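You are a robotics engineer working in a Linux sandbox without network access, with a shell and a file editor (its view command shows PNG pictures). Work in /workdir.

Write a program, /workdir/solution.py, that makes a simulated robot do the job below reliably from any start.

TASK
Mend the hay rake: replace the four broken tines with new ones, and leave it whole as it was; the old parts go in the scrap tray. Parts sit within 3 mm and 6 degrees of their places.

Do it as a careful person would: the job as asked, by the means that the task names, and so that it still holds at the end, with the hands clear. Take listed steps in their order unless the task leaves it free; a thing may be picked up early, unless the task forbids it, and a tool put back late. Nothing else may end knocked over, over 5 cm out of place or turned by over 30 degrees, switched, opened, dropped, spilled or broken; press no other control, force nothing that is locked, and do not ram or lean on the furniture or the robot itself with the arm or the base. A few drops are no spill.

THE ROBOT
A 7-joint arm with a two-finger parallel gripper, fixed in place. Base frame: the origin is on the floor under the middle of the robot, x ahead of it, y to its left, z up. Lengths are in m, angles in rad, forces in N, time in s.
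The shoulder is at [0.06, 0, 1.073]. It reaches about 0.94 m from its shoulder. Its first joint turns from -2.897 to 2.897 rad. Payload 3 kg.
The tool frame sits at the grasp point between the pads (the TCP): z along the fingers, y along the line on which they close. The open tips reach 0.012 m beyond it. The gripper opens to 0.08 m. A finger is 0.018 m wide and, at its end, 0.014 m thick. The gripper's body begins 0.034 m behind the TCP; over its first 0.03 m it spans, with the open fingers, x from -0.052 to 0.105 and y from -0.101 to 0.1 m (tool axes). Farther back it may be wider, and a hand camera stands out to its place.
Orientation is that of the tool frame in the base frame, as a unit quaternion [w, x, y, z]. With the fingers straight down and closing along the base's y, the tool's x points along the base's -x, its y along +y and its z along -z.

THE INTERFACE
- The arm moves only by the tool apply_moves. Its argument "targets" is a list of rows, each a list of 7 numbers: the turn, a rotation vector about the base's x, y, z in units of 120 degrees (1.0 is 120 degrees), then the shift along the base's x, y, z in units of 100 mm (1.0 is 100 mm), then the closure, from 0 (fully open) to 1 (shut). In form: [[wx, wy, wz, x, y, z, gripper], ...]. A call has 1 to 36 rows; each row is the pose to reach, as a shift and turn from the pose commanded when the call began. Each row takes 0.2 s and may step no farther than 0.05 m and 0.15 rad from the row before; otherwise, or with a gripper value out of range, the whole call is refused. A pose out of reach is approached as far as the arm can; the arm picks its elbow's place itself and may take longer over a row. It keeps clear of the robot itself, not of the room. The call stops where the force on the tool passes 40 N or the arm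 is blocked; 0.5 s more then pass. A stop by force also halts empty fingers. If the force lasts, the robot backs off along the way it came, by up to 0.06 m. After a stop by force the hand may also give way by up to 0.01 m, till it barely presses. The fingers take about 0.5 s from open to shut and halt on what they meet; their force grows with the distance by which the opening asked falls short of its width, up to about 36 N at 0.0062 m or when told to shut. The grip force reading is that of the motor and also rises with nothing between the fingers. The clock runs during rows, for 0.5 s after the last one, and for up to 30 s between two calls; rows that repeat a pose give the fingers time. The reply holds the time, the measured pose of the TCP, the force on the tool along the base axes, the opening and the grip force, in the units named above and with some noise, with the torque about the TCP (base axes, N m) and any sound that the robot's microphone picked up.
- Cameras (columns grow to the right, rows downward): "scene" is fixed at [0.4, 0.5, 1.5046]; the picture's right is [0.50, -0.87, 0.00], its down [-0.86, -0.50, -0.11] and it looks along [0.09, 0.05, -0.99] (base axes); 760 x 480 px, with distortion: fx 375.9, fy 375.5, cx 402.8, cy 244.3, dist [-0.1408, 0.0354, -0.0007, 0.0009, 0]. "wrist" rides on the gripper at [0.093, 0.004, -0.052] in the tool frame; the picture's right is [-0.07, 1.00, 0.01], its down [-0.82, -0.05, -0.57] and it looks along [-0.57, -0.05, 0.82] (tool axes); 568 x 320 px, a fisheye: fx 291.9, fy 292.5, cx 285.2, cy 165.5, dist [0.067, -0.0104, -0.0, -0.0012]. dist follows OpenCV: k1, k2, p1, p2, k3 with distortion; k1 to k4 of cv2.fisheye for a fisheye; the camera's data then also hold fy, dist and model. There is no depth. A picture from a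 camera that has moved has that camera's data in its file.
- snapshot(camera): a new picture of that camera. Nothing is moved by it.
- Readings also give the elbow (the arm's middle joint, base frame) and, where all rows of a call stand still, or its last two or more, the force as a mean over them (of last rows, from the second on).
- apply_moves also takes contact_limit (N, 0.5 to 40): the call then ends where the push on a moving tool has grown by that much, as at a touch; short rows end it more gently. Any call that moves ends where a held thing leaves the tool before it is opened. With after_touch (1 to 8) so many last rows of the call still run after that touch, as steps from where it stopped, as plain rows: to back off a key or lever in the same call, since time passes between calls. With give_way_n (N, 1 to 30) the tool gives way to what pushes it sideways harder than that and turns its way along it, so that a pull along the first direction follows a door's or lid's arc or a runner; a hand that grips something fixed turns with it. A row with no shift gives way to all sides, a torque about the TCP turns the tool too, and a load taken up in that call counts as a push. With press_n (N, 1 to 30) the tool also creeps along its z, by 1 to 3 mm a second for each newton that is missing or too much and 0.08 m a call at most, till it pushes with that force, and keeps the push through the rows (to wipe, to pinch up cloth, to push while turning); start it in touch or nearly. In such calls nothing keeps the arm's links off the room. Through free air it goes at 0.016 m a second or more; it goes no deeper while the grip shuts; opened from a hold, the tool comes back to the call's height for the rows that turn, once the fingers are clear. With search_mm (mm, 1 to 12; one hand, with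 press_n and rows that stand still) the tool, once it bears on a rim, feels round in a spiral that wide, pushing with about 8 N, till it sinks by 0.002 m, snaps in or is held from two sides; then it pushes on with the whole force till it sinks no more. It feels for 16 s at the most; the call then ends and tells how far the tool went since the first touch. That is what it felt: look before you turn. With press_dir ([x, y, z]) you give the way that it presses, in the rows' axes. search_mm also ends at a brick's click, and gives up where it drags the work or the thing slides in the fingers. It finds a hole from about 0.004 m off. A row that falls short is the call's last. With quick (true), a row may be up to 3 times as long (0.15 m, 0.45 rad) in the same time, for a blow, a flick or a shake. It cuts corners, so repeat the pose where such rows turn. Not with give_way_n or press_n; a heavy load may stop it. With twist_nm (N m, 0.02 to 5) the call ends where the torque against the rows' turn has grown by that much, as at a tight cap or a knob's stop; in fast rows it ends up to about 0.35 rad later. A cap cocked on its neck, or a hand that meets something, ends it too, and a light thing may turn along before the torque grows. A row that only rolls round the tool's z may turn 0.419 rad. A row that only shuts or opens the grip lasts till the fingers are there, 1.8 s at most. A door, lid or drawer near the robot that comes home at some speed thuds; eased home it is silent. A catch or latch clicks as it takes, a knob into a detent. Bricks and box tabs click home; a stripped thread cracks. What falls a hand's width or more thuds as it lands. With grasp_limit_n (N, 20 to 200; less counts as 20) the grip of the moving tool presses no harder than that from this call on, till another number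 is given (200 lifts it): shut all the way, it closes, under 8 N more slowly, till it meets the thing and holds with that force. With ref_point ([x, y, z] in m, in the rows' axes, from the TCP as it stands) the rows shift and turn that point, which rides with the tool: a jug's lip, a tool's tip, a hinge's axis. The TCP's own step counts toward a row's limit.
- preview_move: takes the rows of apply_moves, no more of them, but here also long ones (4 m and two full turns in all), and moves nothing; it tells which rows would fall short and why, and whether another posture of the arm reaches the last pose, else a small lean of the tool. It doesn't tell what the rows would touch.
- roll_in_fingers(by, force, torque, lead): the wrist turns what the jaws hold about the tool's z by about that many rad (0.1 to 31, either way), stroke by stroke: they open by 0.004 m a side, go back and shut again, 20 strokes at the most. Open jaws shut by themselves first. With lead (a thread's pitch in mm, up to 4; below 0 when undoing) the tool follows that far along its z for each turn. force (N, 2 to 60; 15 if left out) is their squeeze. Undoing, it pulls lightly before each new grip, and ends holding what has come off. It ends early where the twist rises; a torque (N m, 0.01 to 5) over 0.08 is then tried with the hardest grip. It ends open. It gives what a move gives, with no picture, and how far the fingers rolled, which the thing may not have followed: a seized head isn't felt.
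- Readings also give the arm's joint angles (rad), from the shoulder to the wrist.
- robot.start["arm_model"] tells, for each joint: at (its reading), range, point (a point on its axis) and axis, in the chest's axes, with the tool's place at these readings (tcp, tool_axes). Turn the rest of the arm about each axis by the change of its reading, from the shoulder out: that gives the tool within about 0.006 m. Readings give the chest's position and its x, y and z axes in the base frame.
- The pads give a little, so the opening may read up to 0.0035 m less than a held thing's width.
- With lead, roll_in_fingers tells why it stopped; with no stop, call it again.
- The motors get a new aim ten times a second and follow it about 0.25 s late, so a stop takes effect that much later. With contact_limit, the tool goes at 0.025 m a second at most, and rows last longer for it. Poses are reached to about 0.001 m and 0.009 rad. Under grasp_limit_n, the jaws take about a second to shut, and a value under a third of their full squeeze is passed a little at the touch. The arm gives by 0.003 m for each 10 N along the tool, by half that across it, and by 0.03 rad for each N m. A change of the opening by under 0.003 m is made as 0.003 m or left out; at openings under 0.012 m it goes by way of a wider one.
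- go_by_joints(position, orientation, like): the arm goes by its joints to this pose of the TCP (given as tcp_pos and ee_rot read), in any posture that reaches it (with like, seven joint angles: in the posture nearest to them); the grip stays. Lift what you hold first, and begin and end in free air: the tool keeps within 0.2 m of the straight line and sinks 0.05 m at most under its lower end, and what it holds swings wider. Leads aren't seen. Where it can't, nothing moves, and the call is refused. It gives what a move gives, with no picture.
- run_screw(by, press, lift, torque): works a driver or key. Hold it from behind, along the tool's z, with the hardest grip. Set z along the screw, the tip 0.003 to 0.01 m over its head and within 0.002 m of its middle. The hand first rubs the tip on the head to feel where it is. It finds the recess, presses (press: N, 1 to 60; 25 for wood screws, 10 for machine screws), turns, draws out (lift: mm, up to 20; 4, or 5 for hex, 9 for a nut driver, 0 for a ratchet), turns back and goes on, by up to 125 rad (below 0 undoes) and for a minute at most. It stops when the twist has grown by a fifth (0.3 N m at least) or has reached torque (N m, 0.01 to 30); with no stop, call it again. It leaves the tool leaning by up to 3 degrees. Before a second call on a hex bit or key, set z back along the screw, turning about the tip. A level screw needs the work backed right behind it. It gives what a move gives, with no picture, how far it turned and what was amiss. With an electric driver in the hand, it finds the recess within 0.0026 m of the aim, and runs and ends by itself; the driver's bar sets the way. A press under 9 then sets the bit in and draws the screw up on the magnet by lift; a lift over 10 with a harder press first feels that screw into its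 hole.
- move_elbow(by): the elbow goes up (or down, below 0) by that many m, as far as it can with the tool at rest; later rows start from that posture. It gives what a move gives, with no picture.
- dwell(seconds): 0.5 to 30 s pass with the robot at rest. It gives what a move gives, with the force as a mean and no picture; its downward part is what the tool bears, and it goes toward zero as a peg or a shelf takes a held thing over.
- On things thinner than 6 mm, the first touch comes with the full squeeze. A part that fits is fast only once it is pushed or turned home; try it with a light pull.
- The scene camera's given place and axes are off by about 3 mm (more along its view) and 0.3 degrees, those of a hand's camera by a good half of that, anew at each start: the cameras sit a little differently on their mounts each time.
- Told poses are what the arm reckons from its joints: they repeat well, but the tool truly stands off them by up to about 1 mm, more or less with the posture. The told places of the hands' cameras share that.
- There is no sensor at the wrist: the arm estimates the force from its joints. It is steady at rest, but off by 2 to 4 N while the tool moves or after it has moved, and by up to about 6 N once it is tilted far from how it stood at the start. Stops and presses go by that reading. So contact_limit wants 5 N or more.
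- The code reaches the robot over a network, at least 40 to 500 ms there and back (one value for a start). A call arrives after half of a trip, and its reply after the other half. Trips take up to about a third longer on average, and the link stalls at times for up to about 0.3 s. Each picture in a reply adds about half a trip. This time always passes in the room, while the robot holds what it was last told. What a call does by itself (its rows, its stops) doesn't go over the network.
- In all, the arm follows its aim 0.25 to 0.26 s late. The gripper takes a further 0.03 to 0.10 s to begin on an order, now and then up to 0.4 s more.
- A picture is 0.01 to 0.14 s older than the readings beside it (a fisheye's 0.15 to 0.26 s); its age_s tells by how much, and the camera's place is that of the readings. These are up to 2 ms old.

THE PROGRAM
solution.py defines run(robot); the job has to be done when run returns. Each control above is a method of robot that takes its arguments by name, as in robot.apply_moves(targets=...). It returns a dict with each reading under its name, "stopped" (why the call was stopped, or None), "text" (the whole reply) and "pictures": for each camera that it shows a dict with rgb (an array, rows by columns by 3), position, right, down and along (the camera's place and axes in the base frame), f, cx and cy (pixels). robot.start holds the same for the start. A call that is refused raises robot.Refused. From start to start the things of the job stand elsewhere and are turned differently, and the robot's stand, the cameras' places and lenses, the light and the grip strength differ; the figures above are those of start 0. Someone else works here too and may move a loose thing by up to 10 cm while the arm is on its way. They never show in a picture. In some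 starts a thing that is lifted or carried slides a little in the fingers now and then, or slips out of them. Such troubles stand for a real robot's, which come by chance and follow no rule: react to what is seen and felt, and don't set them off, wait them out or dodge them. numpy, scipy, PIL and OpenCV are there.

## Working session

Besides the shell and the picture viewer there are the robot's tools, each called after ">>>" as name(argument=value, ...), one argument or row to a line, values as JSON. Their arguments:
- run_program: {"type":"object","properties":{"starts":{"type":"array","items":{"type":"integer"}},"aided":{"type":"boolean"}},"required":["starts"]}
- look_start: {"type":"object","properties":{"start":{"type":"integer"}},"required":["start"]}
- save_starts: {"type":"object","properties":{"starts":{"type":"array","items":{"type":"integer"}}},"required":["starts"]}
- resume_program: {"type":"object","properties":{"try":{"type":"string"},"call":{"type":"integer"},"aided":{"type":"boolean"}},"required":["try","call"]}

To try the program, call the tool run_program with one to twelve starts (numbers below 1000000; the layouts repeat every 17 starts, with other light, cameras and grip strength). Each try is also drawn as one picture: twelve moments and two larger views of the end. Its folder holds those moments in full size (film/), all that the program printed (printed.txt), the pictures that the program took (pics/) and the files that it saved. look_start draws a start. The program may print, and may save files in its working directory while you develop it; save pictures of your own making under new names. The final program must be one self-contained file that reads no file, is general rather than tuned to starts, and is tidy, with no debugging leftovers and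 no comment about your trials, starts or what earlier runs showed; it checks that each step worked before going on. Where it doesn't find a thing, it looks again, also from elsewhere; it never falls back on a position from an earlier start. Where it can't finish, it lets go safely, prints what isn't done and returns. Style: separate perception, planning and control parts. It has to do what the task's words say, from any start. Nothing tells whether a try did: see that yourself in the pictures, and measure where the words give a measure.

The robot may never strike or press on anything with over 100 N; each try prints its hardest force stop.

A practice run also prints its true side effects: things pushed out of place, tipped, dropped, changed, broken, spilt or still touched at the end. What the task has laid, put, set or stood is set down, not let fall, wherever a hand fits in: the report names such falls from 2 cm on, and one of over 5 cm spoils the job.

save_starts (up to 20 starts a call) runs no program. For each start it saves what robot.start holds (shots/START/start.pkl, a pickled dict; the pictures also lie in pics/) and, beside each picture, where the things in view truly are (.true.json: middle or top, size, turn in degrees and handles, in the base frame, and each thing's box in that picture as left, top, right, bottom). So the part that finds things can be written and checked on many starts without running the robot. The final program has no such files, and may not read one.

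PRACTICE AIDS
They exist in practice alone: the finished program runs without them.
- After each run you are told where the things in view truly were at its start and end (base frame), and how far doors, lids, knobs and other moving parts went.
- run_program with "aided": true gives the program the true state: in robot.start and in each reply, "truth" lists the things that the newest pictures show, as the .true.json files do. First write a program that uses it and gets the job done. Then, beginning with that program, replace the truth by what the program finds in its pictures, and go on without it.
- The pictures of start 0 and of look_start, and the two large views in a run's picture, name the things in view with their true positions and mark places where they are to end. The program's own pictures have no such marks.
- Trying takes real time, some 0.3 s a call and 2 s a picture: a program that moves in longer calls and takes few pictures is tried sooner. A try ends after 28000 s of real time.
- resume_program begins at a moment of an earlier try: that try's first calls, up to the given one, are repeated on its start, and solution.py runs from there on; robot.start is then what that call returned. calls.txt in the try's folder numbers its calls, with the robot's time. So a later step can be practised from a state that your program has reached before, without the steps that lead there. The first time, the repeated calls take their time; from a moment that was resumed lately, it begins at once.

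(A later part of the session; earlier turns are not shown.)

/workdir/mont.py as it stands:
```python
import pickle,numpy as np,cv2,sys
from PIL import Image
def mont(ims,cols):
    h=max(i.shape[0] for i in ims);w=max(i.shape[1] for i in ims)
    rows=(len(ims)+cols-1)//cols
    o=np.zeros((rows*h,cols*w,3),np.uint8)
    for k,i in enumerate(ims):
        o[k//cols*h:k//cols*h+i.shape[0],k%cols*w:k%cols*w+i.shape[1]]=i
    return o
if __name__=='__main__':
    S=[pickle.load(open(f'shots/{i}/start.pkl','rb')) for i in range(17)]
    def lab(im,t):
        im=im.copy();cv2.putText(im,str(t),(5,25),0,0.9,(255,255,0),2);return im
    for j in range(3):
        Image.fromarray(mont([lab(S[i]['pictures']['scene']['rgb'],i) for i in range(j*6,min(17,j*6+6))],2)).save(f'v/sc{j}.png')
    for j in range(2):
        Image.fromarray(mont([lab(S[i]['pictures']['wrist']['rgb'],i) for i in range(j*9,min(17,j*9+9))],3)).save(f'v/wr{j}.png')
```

View /workdir/v/sc0.png

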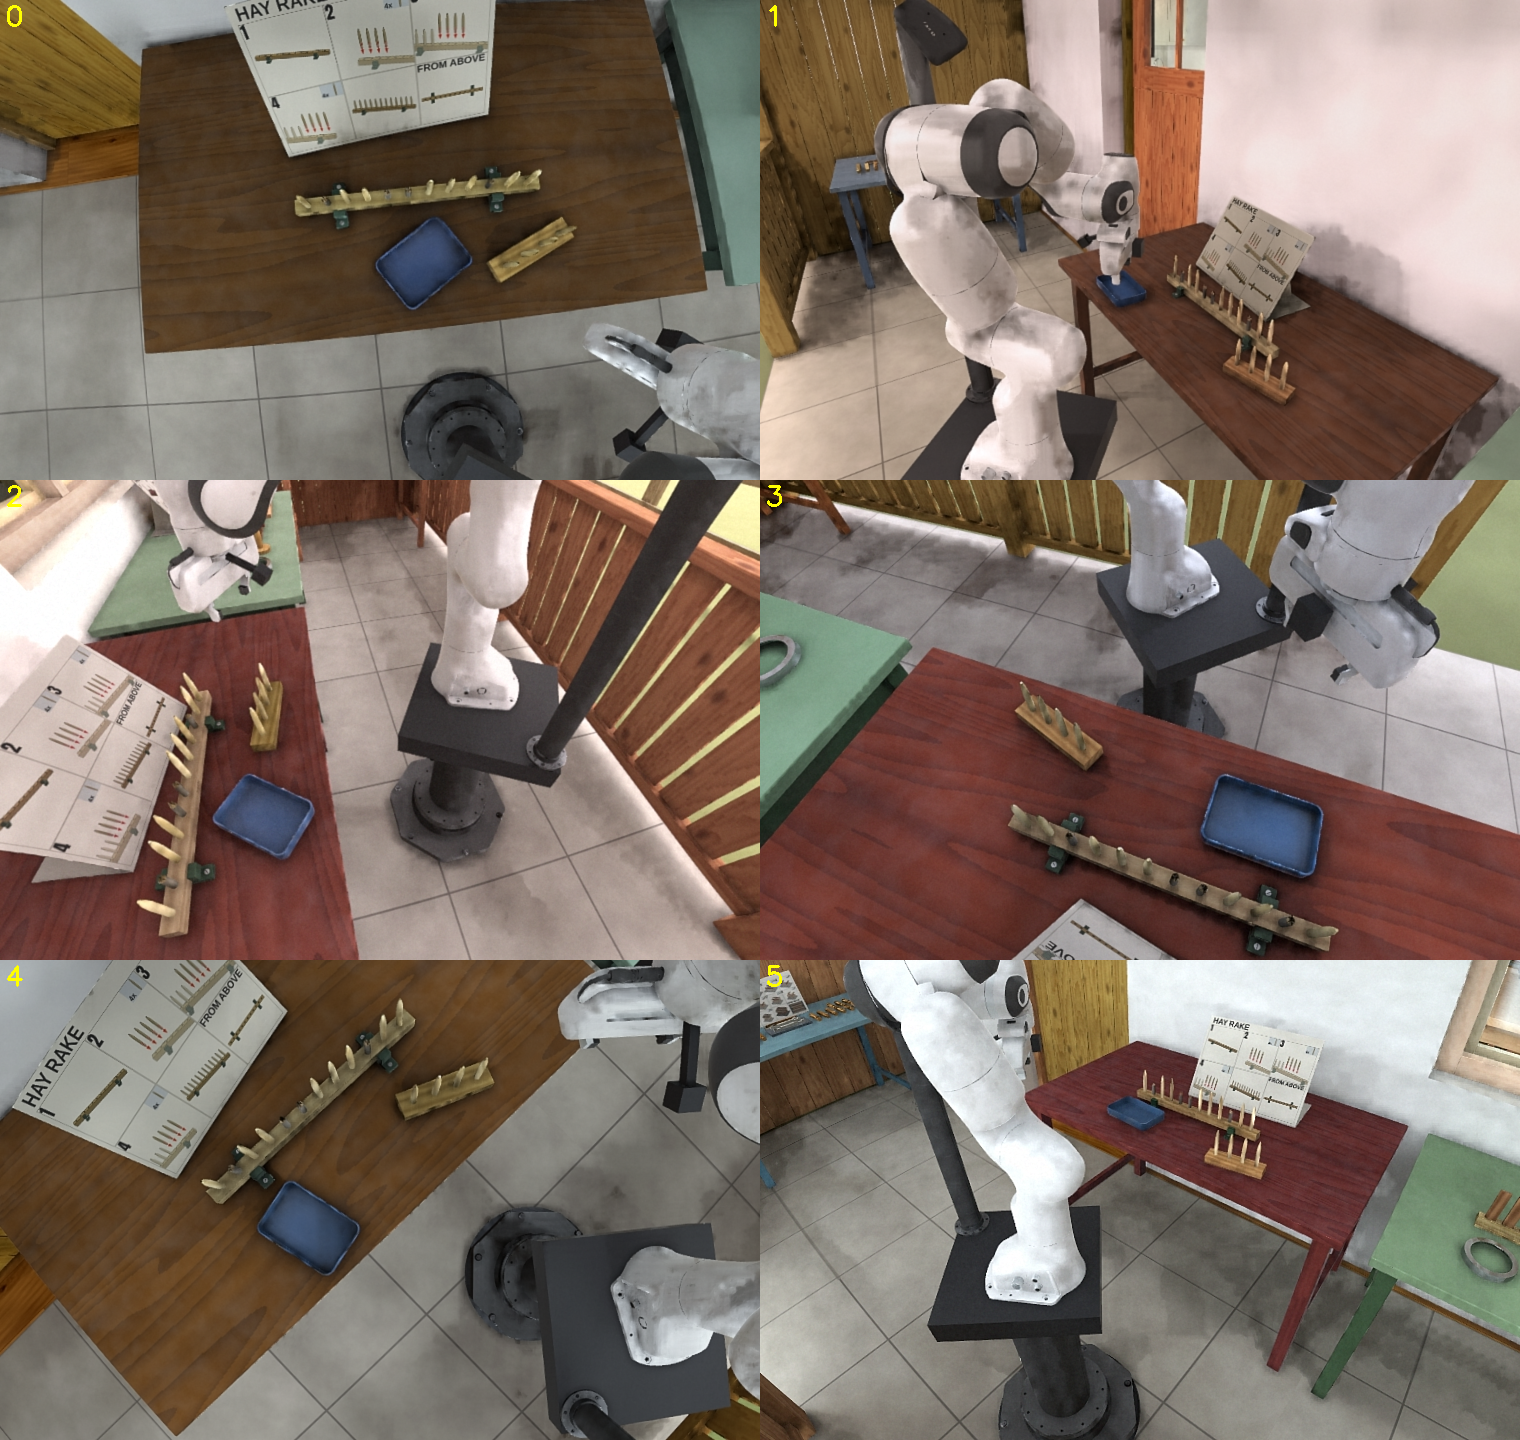

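View /workdir/v/wr0.png

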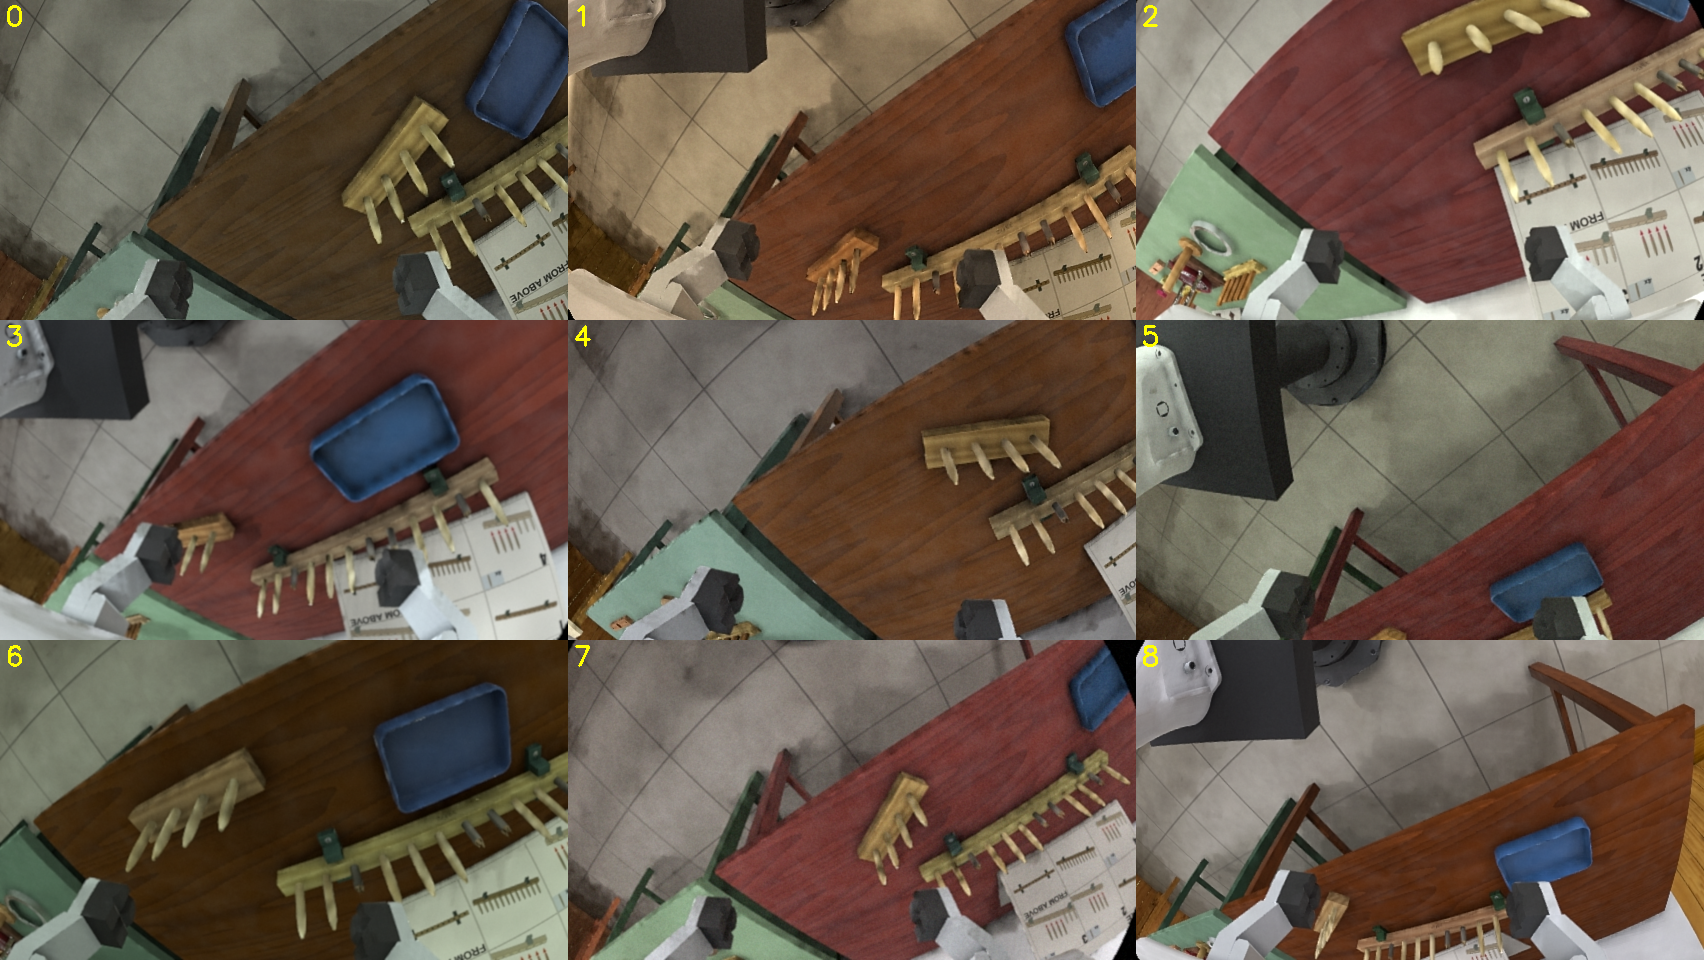

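View /workdir/v/sc1.png

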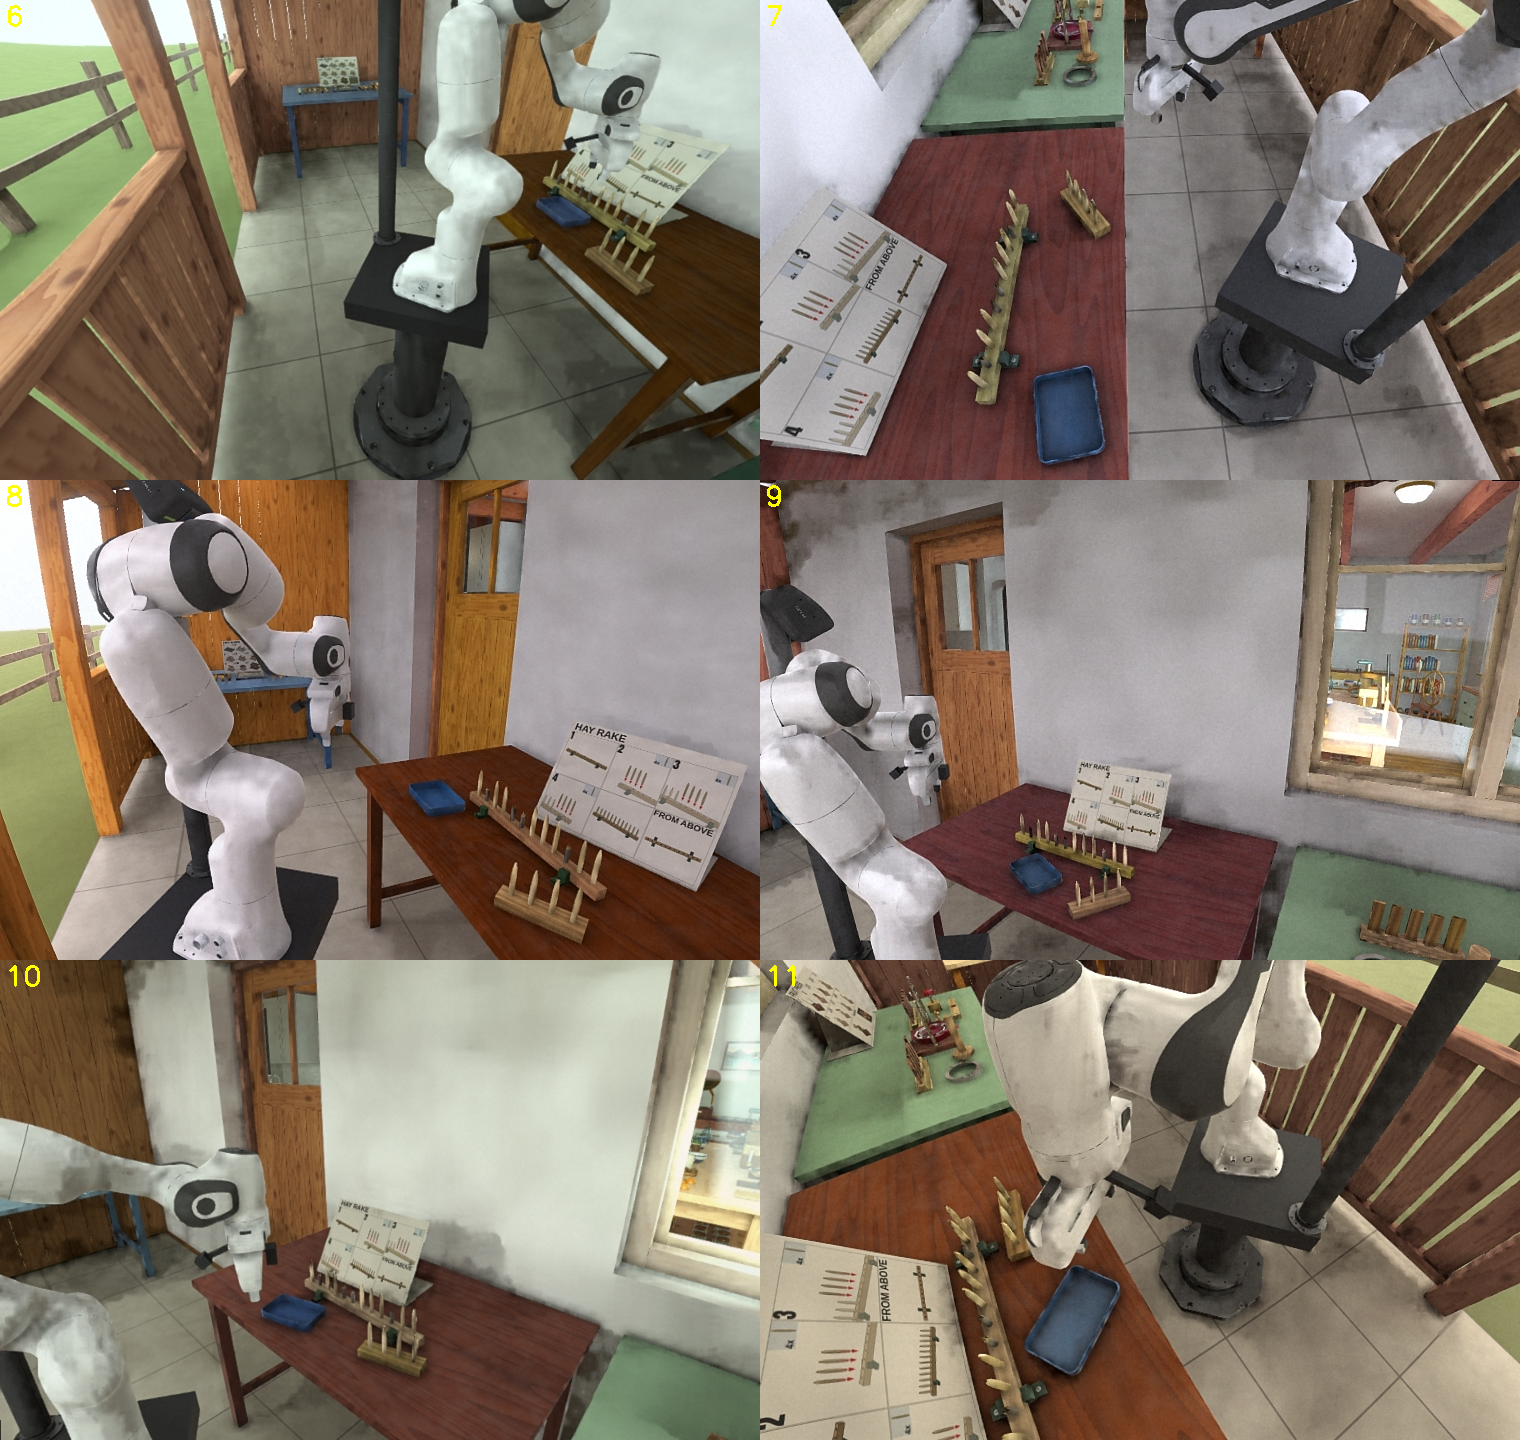

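View /workdir/v/sc2.png

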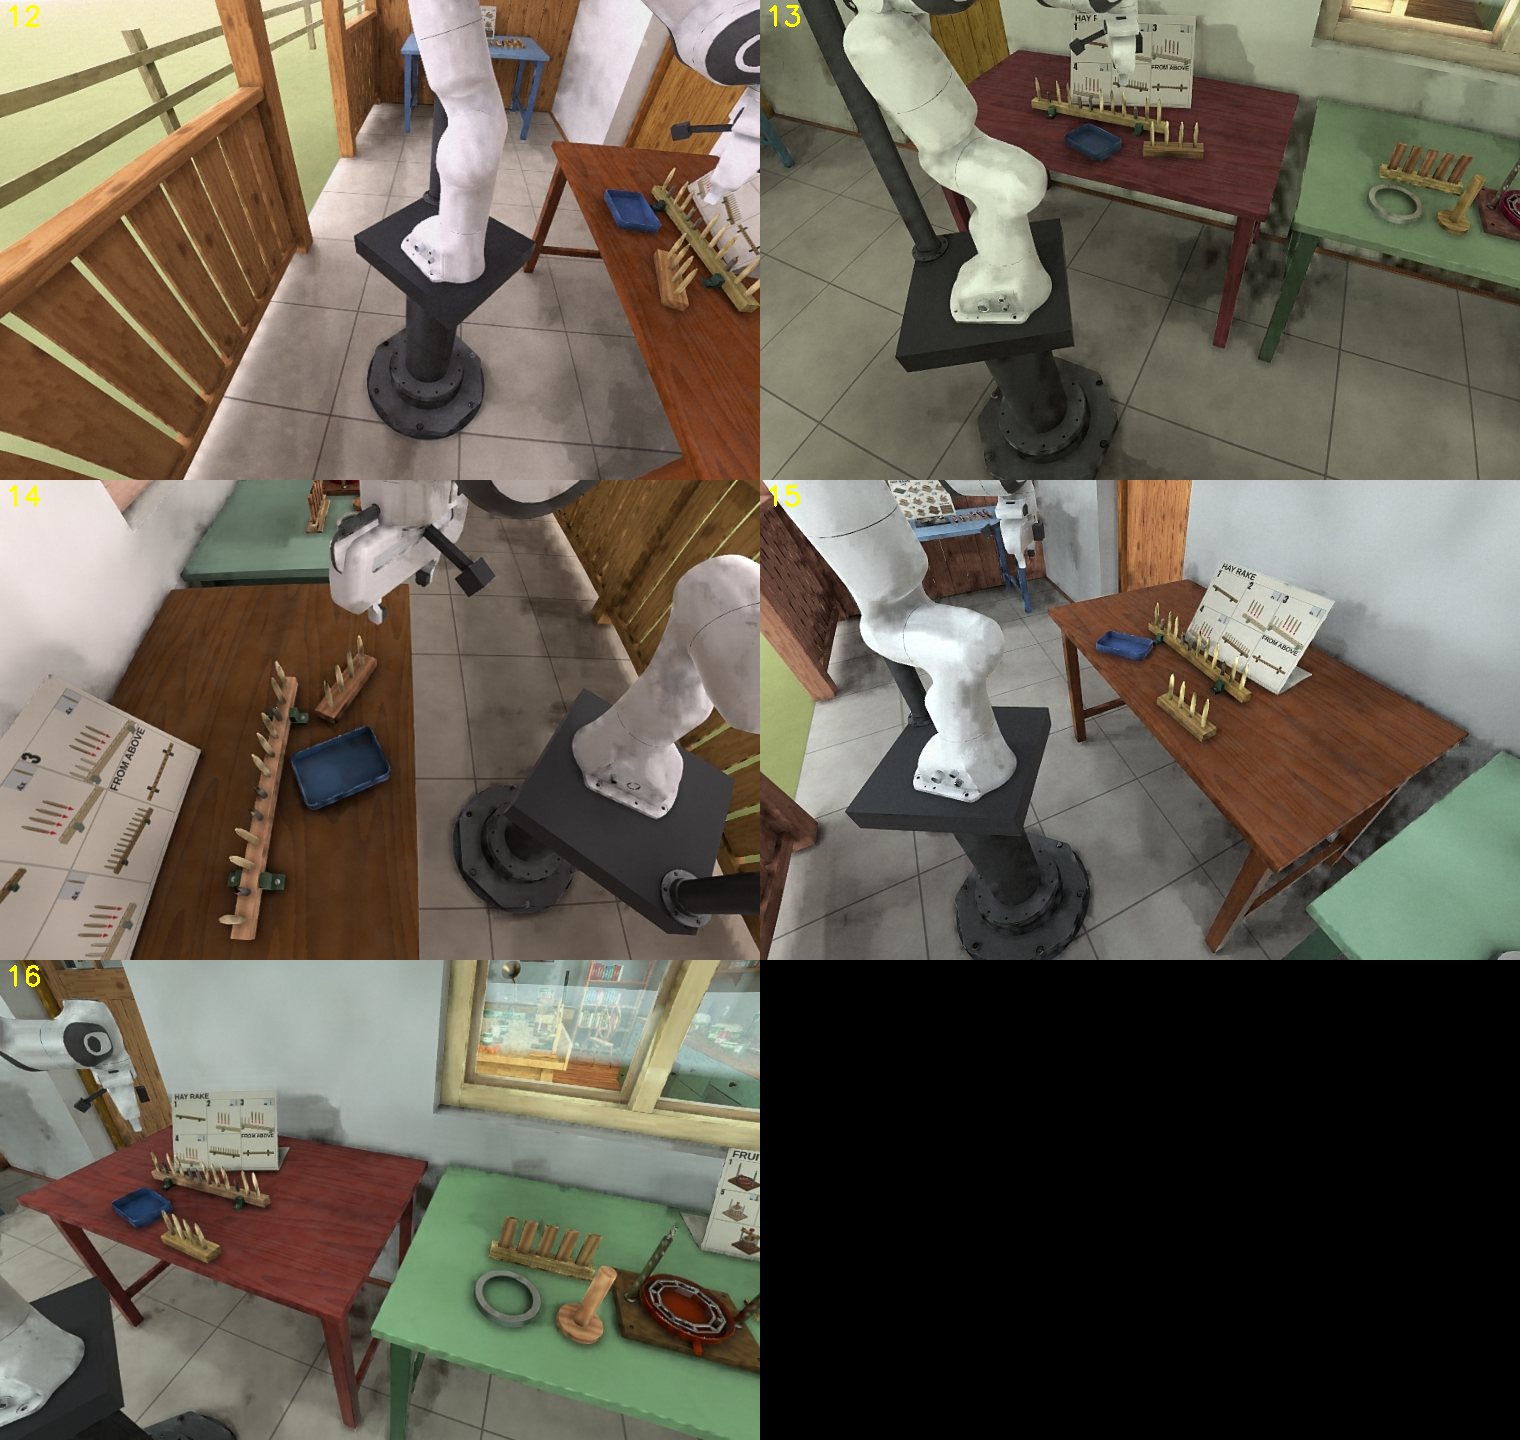

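```bash
cd /workdir; cat > base.py <<'E'
import numpy as np, cv2, pickle, time
from scipy.spatial.transform import Rotation as Rot
def q2R(q): return Rot.from_quat([q[1],q[2],q[3],q[0]]).as_matrix()
def R2q(R):
    q=Rot.from_matrix(R).as_quat(); return [q[3],q[0],q[1],q[2]]
def down(yaw,pitch=0.0,roll=0.0):
    """yaw: direction in which the camera looks (tool -x); pitch>0: fingers lean forward"""
    R=Rot.from_euler('z',yaw).as_matrix()@Rot.from_euler('x',roll).as_matrix()@Rot.from_euler('y',-pitch).as_matrix()@np.diag([-1.,1,-1])
    return R
class Arm:
    def __init__(s,robot):
        s.r=robot; s.last=robot.start; s.g=1-s.last['width']/0.08; s.g=min(1,max(0,s.g)); s.log=[]
    @property
    def p(s): return np.array(s.last['tcp_pos'])
    @property
    def R(s): return q2R(s.last['ee_rot'])
    def rows(s,rows,**k):
        s.last=s.r.apply_moves(targets=[[float(x) for x in r] for r in rows],**k); return s.last
    def go(s,p=None,R=None,g=None,step=0.04,astep=0.13,**k):
        if g is not None: s.g=g
        dp=np.zeros(3) if p is None else np.array(p)-s.p
        w=np.zeros(3) if R is None else Rot.from_matrix(R@s.R.T).as_rotvec()
        n=max(1,int(np.ceil(max(np.linalg.norm(dp)/step,np.linalg.norm(w)/astep))))
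        n=min(n,36)
        return s.rows([list(w*i/n/np.radians(120))+list(dp*i/n/0.1)+[s.g] for i in range(1,n+1)],**k)
    def show(s,t=''):
        l=s.last; print(t,'t',l['clock'],'p',l['tcp_pos'],'F',l['contact_force'],'T',l['ft_torque'],'w',l['width'],'ff',l['finger_force'],'stop',l['stopped'],[ (k,l[k]) for k in l if k not in ('clock','tcp_pos','contact_force','ft_torque','width','finger_force','stopped','text','pictures','truth','ee_rot','joint angles','elbow','chest position','chest axes','arm_model')])
    def snap(s,cam='wrist'):
        r=s.r.snapshot(camera=cam)
        s.log.append(dict(pic=r['pictures'][cam],p=s.p,R=s.R,w=s.last['width'],truth=r.get('truth'),cam=cam)); return r
    def save(s): pickle.dump(s.log,open('log.pkl','wb'))
E
cat > e1.py <<'E'
def run(robot):
    a=Arm(robot)
    T=robot.start['truth']; print(type(T))
    if isinstance(T,dict): T=T['things']
    br=sorted([t for t in T if t['name']=='broken tine'],key=lambda t:t['centre'][0])
    c=[np.array(t['centre']) for t in br]; u=c[-1]-c[0]; u/=np.linalg.norm(u); n=np.array([-u[1],u[0],0])
    yaw=np.arctan2(n[1],n[0]); top=br[0]['foot_top_z'][1]
    r=a.go([0.35,0.35,1.1],down(yaw)); print(r['text']); print(r.keys(), r['pictures'].keys())
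    r=a.snap(); print(r['text']); print(r.keys())
    P=c[3].copy(); P[2]=top+0.07
    a.go(P-0.05*n,down(yaw)); a.show(); a.snap();a.snap('scene')
    P[2]=top+0.055
    a.go(P-0.06*n,down(yaw,0.5)); a.show(); a.snap();a.snap('scene')
    P[2]=top+0.12
    a.go(P-0.1*u,down(yaw,0.6)); a.show(); a.snap()
    cam=robot.start['pictures']['scene']
    Q=cam['position']+cam['along']*0.4
    Q[2]=max(Q[2]-0.0,1.0)
    for y in (0,np.pi/2):
        a.go(Q,down(y+np.arctan2(cam['along'][1],cam['along'][0])+np.pi/2)); a.show(); print(a.last['joint angles']); a.snap('scene')
    a.go(g=1);a.go();a.snap(); a.snap('scene')
    a.save()
E
cat base.py e1.py > solution.py
```

```text
(no output)
```

>>> run_program(
  starts=[3],
  aided=true,
)

```text
start 3: the program ran to its end; ended at 16 s after 18 calls; force stops 0; side effects: none; picture: runs/003_start3/film.png
truly, at the start (base frame, m): tine middle [0.189, 0.732, 0.814], turned -46.0 degrees; tine middle [0.364, 0.332, 0.801], turned -88.0 degrees; tine middle [0.243, 0.677, 0.814], turned -46.0 degrees; tine middle [0.27, 0.649, 0.814], turned -46.0 degrees; tine middle [0.383, 0.295, 0.801], turned 42.0 degrees; tine middle [0.401, 0.257, 0.801], turned -37.0 degrees; tine middle [0.351, 0.565, 0.814], turned -46.0 degrees; tine middle [0.378, 0.537, 0.814], turned -46.0 degrees; tine middle [0.405, 0.51, 0.814], turned -46.0 degrees; tine middle [0.419, 0.22, 0.801], turned 18.0 degrees; tine middle [0.459, 0.454, 0.814], turned -46.0 degrees; tine middle [0.486, 0.426, 0.814], turned -46.0 degrees; broken tine middle [0.216, 0.705, 0.795], turned -46.0 degrees; broken tine middle [0.297, 0.621, 0.795], turned -46.0 degrees; broken tine middle [0.324, 0.593, 0.795], turned -46.0 degrees; broken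 tine middle [0.432, 0.482, 0.795], turned -46.0 degrees
truly, at the end (base frame, m): tine middle [0.189, 0.732, 0.814], turned -46.0 degrees; tine middle [0.364, 0.332, 0.801], turned -88.0 degrees; tine middle [0.243, 0.677, 0.814], turned -46.0 degrees; tine middle [0.27, 0.649, 0.814], turned -46.0 degrees; tine middle [0.383, 0.295, 0.801], turned 42.0 degrees; tine middle [0.401, 0.257, 0.801], turned -37.0 degrees; tine middle [0.351, 0.565, 0.814], turned -46.0 degrees; tine middle [0.378, 0.537, 0.814], turned -46.0 degrees; tine middle [0.405, 0.51, 0.814], turned -46.0 degrees; tine middle [0.419, 0.22, 0.801], turned 18.0 degrees; tine middle [0.459, 0.454, 0.814], turned -46.0 degrees; tine middle [0.486, 0.426, 0.814], turned -46.0 degrees; broken tine middle [0.216, 0.705, 0.795], turned -46.0 degrees; broken tine middle [0.297, 0.621, 0.795], turned -46.0 degrees; broken tine middle [0.324, 0.593, 0.795], turned -46.0 degrees; broken tine middle [0.432, 0.482, 0.795], turned -46.0 degrees
<class 'list'>
clock: 2.2
tcp_pos: [0.3503, 0.3502, 1.1005]
ee_rot: [-0.001, -0.377, 0.926, -0.001]
contact_force: [-1.1, 0.5, 0.3]
ft_torque: [0.01, -0.21, 0.07]
width: 0.08
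finger_force: 0.0
joint angles: [0.946, -0.302, -0.061, 2.318, -0.021, 1.126, 0.122]
elbow: [0.055, -0.015, 1.3991]
joints allow a turn about the tool's z of: [2.094, -4.538]
chest position: [0.0001, 0.0002, 1.0729]
chest axes: [[1.0, -0.0001, 0.0], [0.0001, 1.0, -0.0001], [0.0, 0.0001, 1.0]]
dict_keys(['stopped', 'text', 'clock', 'tcp_pos', 'ee_rot', 'contact_force', 'ft_torque', 'width', 'finger_force', 'joint angles', 'elbow', "joints allow a turn about the tool's z of", 'chest position', 'chest axes', 'truth', 'pictures']) dict_keys([])
taken
dict_keys(['stopped', 'text', 'taken', 'truth', 'pictures'])
 t 4.1 p [0.3956, 0.4469, 0.8942] F [-0.2, -0.8, 0.5] T [0.13, 0.01, -0.05] w 0.08 ff 0.0 stop None [("joints allow a turn about the tool's z of", [2.618, -4.363])]
 t 5.9 p [0.3891, 0.4407, 0.8802] F [2.1, 0.1, 0.4] T [-0.16, 0.35, 0.16] w 0.08 ff 0.0 stop None [("joints allow a turn about the tool's z of", [2.967, -5.061])]
 t 7.6 p [0.3616, 0.5542, 0.9456] F [2.1, -0.7, 0.4] T [0.03, 0.01, 0.09] w 0.08 ff 0.0 stop None [("joints allow a turn about the tool's z of", [2.618, -4.887])]
 t 10.5 p [0.3113, 0.4581, 1.012] F [0.3, 0.1, -0.2] T [-0.08, 0.16, 0.02] w 0.08 ff 0.0 stop None [("joints allow a turn about the tool's z of", [0.524, -5.061])]
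[1.97, -0.012, -0.899, 2.241, -0.021, 0.906, 1.518]
 t 13.9 p [0.3107, 0.4587, 1.0128] F [0.5, 0.0, -0.4] T [-0.01, 0.03, 0.12] w 0.08 ff 0.0 stop None [("joints allow a turn about the tool's z of", [2.094, -3.491])]
[1.883, -0.009, -0.812, 2.236, -0.009, 0.913, -0.058]
```

```bash
cd /workdir; ls runs/003_start3 runs/003_start3/*/; cat runs/003_start3/calls.txt | cut -c1-150| head -8; cat > vl.py <<'E'
import sys,pickle,cv2,numpy as np
from PIL import Image
from mont import mont
L=pickle.load(open(sys.argv[1]+'/log.pkl','rb'))
idx=[int(i) for i in sys.argv[4:]] or range(len(L))
sc=float(sys.argv[2]);ims=[]
for i in idx:
    im=cv2.resize(L[i]['pic']['rgb'],None,fx=sc,fy=sc,interpolation=cv2.INTER_CUBIC);cv2.putText(im,str(i),(5,25),0,0.9,(255,255,0),2);ims.append(im)
Image.fromarray(mont(ims,int(sys.argv[3]))).save('v/a.png')
E
python3 vl.py runs/003_start3 1.5 2 1 3 5 8; cp v/a.png v/b.png; python3 vl.py runs/003_start3 1 2 2 6 7 9
```

```text
runs/003_start3:
calls.txt
film
film.png
log.pkl
pics
printed.txt
solution.py

runs/003_start3/film/:
00_0s.png
01_4s.png
02_4s.png
03_6s.png
04_6s.png
05_11s.png
06_11s.png
07_14s.png
08_14s.png
09_16s.png
10_16s.png
11_16s.png

runs/003_start3/pics/:
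000_scene.json
000_scene.png
000_wrist.json
000_wrist.png
002_wrist.json
002_wrist.png
004_wrist.json
004_wrist.png
005_scene.json
005_scene.png
007_wrist.json
007_wrist.png
008_scene.json
008_scene.png
010_wrist.json
010_wrist.png
012_scene.json
012_scene.png
014_scene.json
014_scene.png
017_wrist.json
017_wrist.png
018_scene.json
018_scene.png
1 2.2 s apply_moves
2 2.3 s snapshot
3 4.1 s apply_moves
4 4.2 s snapshot
5 4.4 s snapshot
6 5.9 s apply_moves
7 6.0 s snapshot
8 6.1 s snapshot
```

View /workdir/v/b.png

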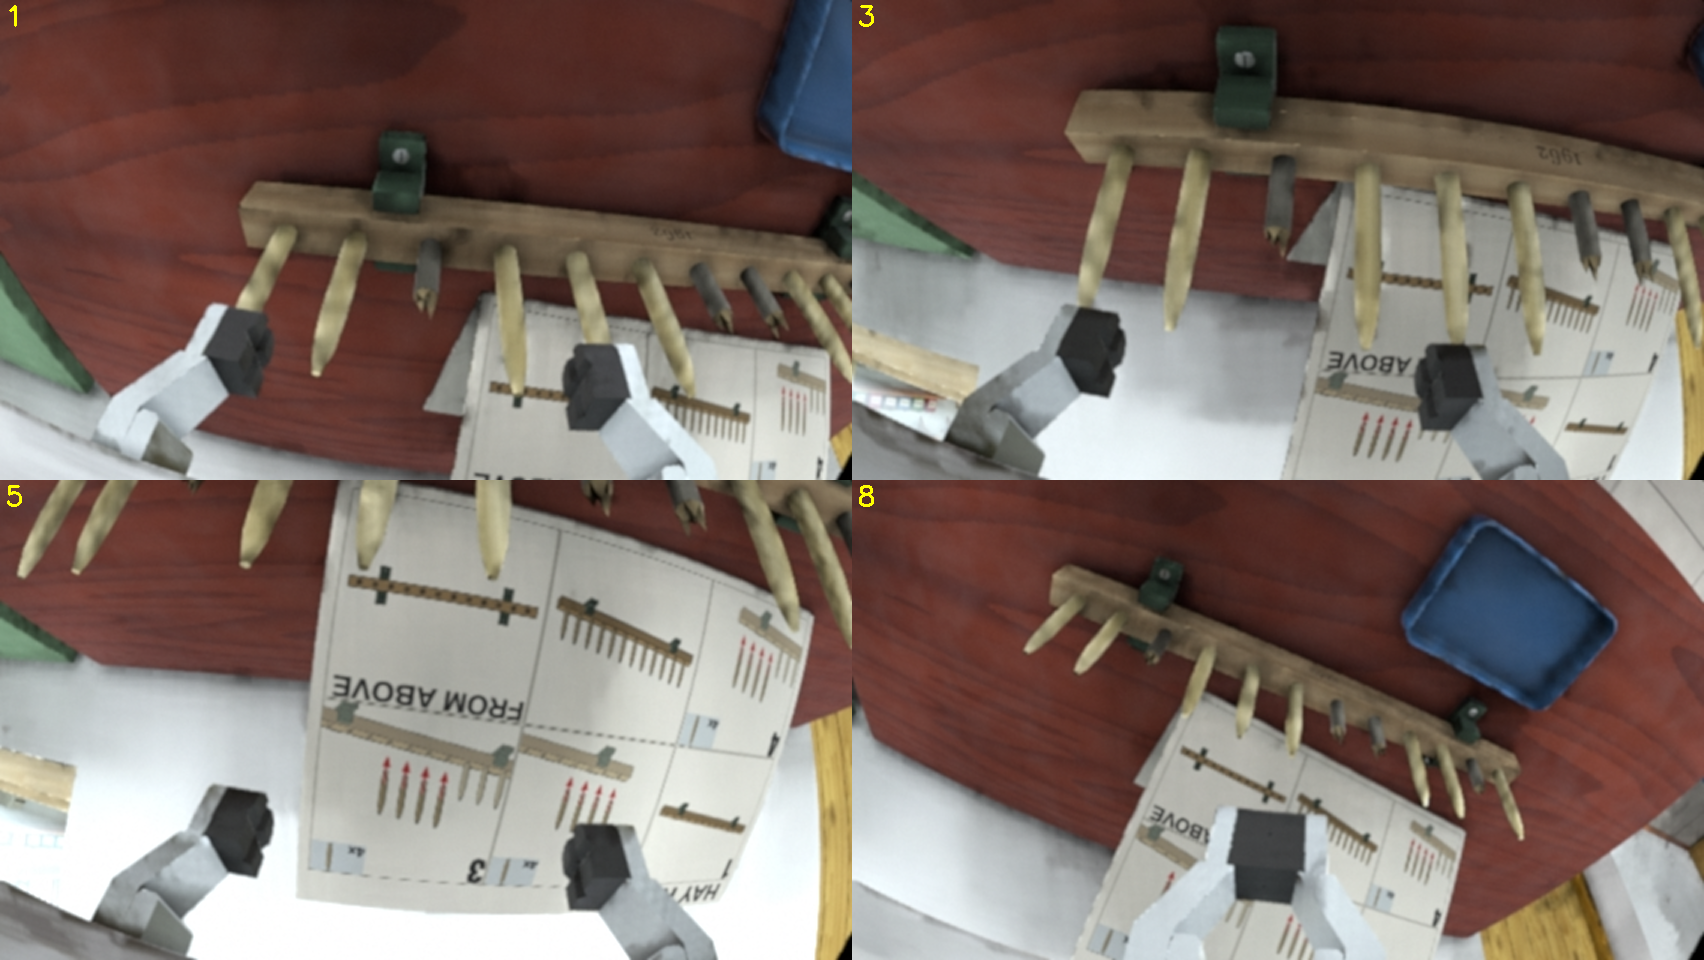

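View /workdir/v/a.png

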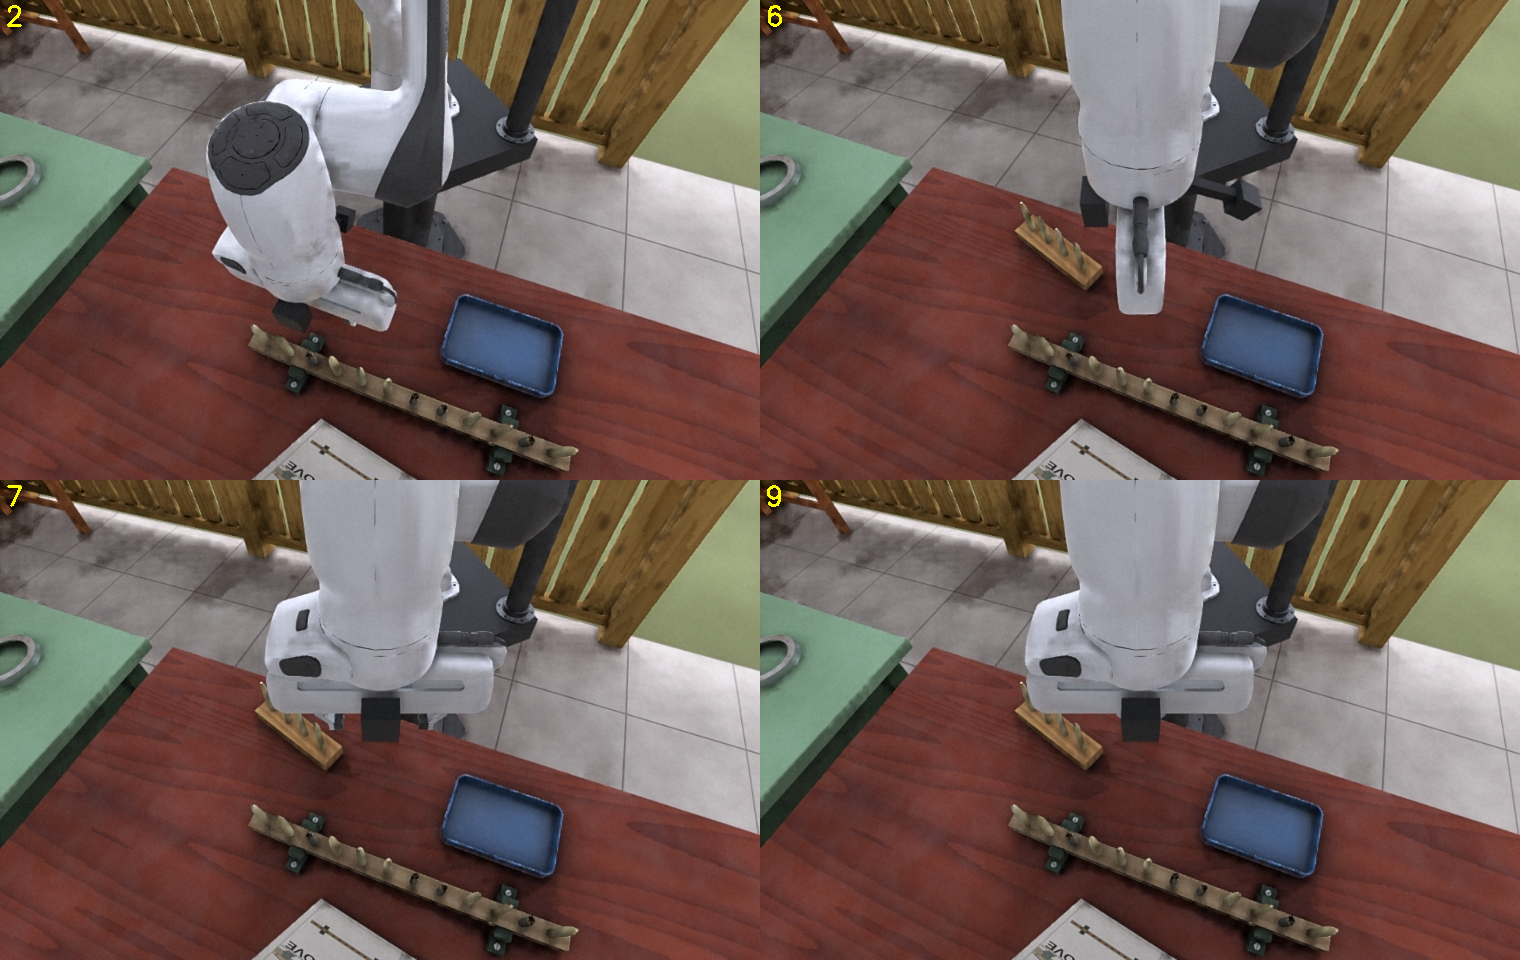

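```bash
cd /workdir; cat > cam.py <<'E'
import numpy as np, cv2
class Cam:
    def __init__(s,pic):
        s.rgb=pic['rgb']; s.c=np.array(pic['position'],float); s.A=np.array([pic['right'],pic['down'],pic['along']],float)
        s.f=np.array([pic['f'],pic.get('fy',pic['f'])]); s.pp=np.array([pic['cx'],pic['cy']]); s.k=np.array(pic['dist'],float); s.fish=pic['model']=='fisheye'
    def proj(s,P):
        q=(np.asarray(P,float)-s.c)@s.A.T
        if s.fish:
            r=np.hypot(q[...,0],q[...,1])+1e-12; t=np.arctan2(r,q[...,2]); t2=t*t;k=s.k
            d=t*(1+t2*(k[0]+t2*(k[1]+t2*(k[2]+t2*k[3]))))
            return q[...,:2]*(d/r)[...,None]*s.f+s.pp
        x=q[...,0]/q[...,2];y=q[...,1]/q[...,2];r2=x*x+y*y;k1,k2,p1,p2,k3=s.k
        g=1+r2*(k1+r2*(k2+r2*k3))
        return np.stack([x*g+2*p1*x*y+p2*(r2+2*x*x),y*g+p1*(r2+2*y*y)+2*p2*x*y],-1)*s.f+s.pp
    def ray(s,uv):
        uv=np.asarray(uv,float);m=(uv-s.pp)/s.f
        if s.fish:
            d=np.hypot(m[...,0],m[...,1])+1e-12;t=d.copy();k=s.k
            for _ in range(10):
                t2=t*t;t=d/(1+t2*(k[0]+t2*(k[1]+t2*(k[2]+t2*k[3]))))
            v=np.concatenate([m*(np.sin(t)/d)[...,None],np.cos(t)[...,None]],-1)
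        else:
            p=cv2.undistortPoints(m.reshape(-1,1,2),np.eye(3),s.k).reshape(m.shape)
            v=np.concatenate([p,np.ones(p.shape[:-1]+(1,))],-1);v/=np.linalg.norm(v,axis=-1,keepdims=True)
        return v@s.A
    def onz(s,uv,z):
        d=s.ray(uv);return s.c+d*((z-s.c[2])/d[...,2])[...,None]
    def sample(s,P):
        uv=s.proj(P).astype(np.float32);return cv2.remap(s.rgb,uv[...,0],uv[...,1],cv2.INTER_CUBIC)
def tri(obs):
    A=np.zeros((3,3));b=np.zeros(3)
    for c,uv in obs:
        d=c.ray(np.array(uv,float));M=np.eye(3)-np.outer(d,d);A+=M;b+=M@c.c
    P=np.linalg.solve(A,b);return P,[np.round(c.proj(P)-uv,1) for c,uv in obs]
E
cat > m1.py <<'E'
from cam import *;import pickle
from PIL import Image
L=pickle.load(open('runs/003_start3/log.pkl','rb'))
C=[Cam(l['pic']) for l in L]
a=np.array([.189,.732,0]);b=np.array([.486,.426,0]);u=(b-a)/np.linalg.norm(b-a);n=np.array([-u[1],u[0],0])
def rel(P): return np.round([(P-b)@u,(P-b)@n,P[2]],4)
for name,o in dict(topfront=[(1,240,203),(3,1066-852,130)],topback=[(1,246,246),(3,1083-852,162)],botfront=[(1,255,181),(3,1083-852,91)],leaf=[(1,481,294),(3,1340-852,182),(8,1209-852,693-480)],leaftop=[(5,297,897-480),(8,1100-852,940-480)]).items():
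    P,e=tri([(C[i],np.array([x,y])/1.5) for i,x,y in o]);print(name,rel(P),e)
ims=[]
for i in (1,3):
    s,z=np.meshgrid(np.arange(-0.17,0.03,0.0002),np.arange(0.875,0.765,-0.0002))
    im=C[i].sample(b+s[...,None]*u+z[...,None]*[0,0,1])
    for zz in np.arange(0.77,0.875,0.01):
        y=int(round((0.875-zz)/0.0002));cv2.line(im,(0,y),(1000,y),(0,255,255),1);cv2.putText(im,'%.2f'%zz,(0,y),0,0.5,(0,255,255))
    ims.append(im)
Image.fromarray(np.vstack(ims)).save('v/a.png')
E
python3 m1.py
```

```text
topfront [ 0.0287 -0.0147  0.7782] [array([-1. , -0.4]), array([1.2, 0.2])]
topback [0.0341 0.0186 0.7763] [array([-1.4, -0.5]), array([1.6, 0.3])]
botfront [ 0.0317 -0.0107  0.7503] [array([-0.2, -0.1]), array([0.3, 0. ])]
leaf [-0.1183  0.071   0.7449] [array([ 2.5, -0.8]), array([ 7.6, -1. ]), array([-7. , -0.5])]
leaftop [-0.1123  0.1271  0.9793] [array([-2.4, -2. ]), array([1.5, 1.9])]
```

View /workdir/v/a.png

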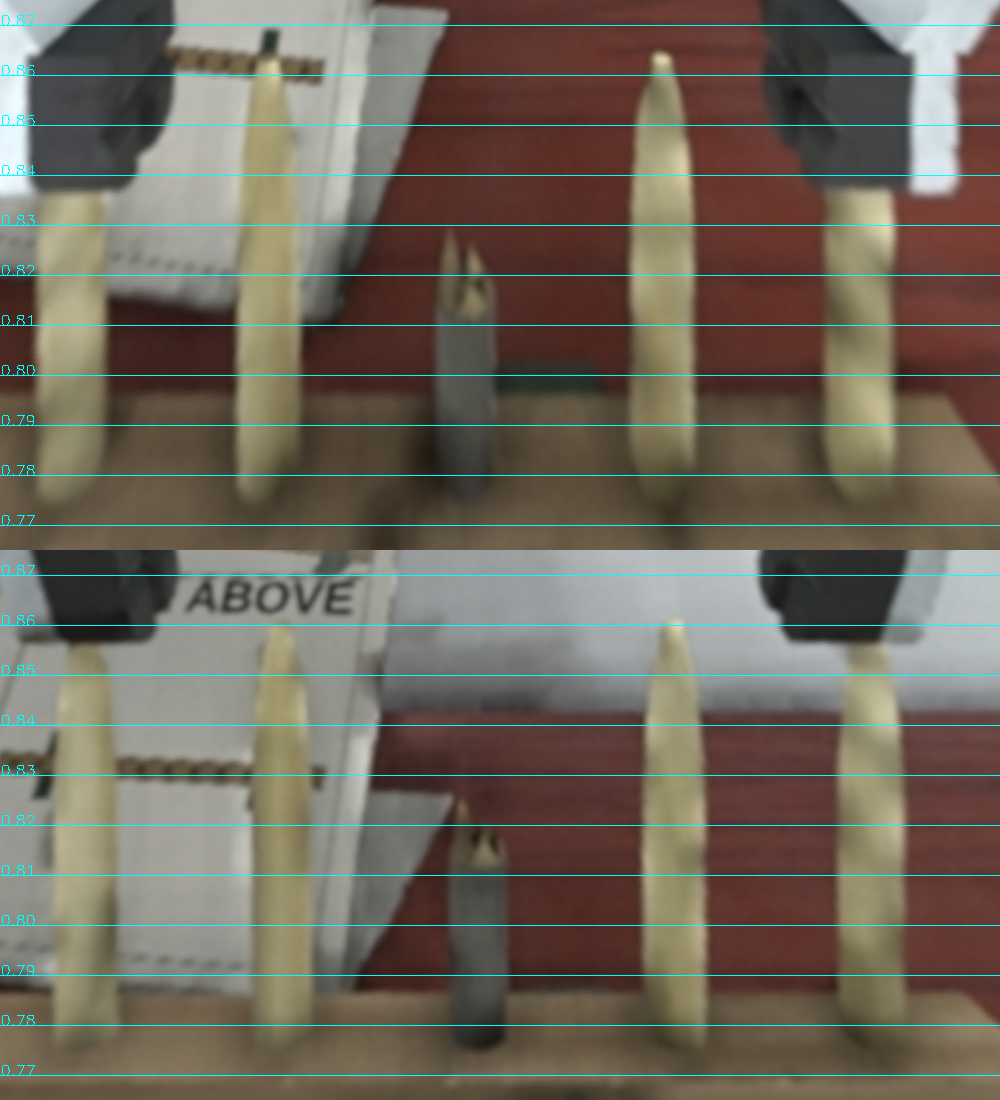

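```bash
cd /workdir; cat > e2.py <<'E'
def run(robot):
    a=Arm(robot)
    cam=robot.start['pictures']['scene']
    Q=cam['position']+cam['along']*0.33
    y=cam['along'].copy(); z=np.array([0.3,0.9,-0.3]); z-=y*(z@y); z/=np.linalg.norm(z)
    for sgn in (1,):
        R=np.stack([np.cross(sgn*y,z),sgn*y,z],1)
        a.go([0.25,0.4,1.05],R)
        a.go(Q+0.05*z,R); a.go(g=0.85); a.show(); print(a.last['joint angles']); a.snap('scene')
    x=y; R=np.stack([x,np.cross(z,x),z],1)
    a.go(Q+0.03*z,R); a.go(g=0.7); a.show(); a.snap('scene')
    a.save()
E
cat base.py e2.py > solution.py
```

```text
(no output)
```

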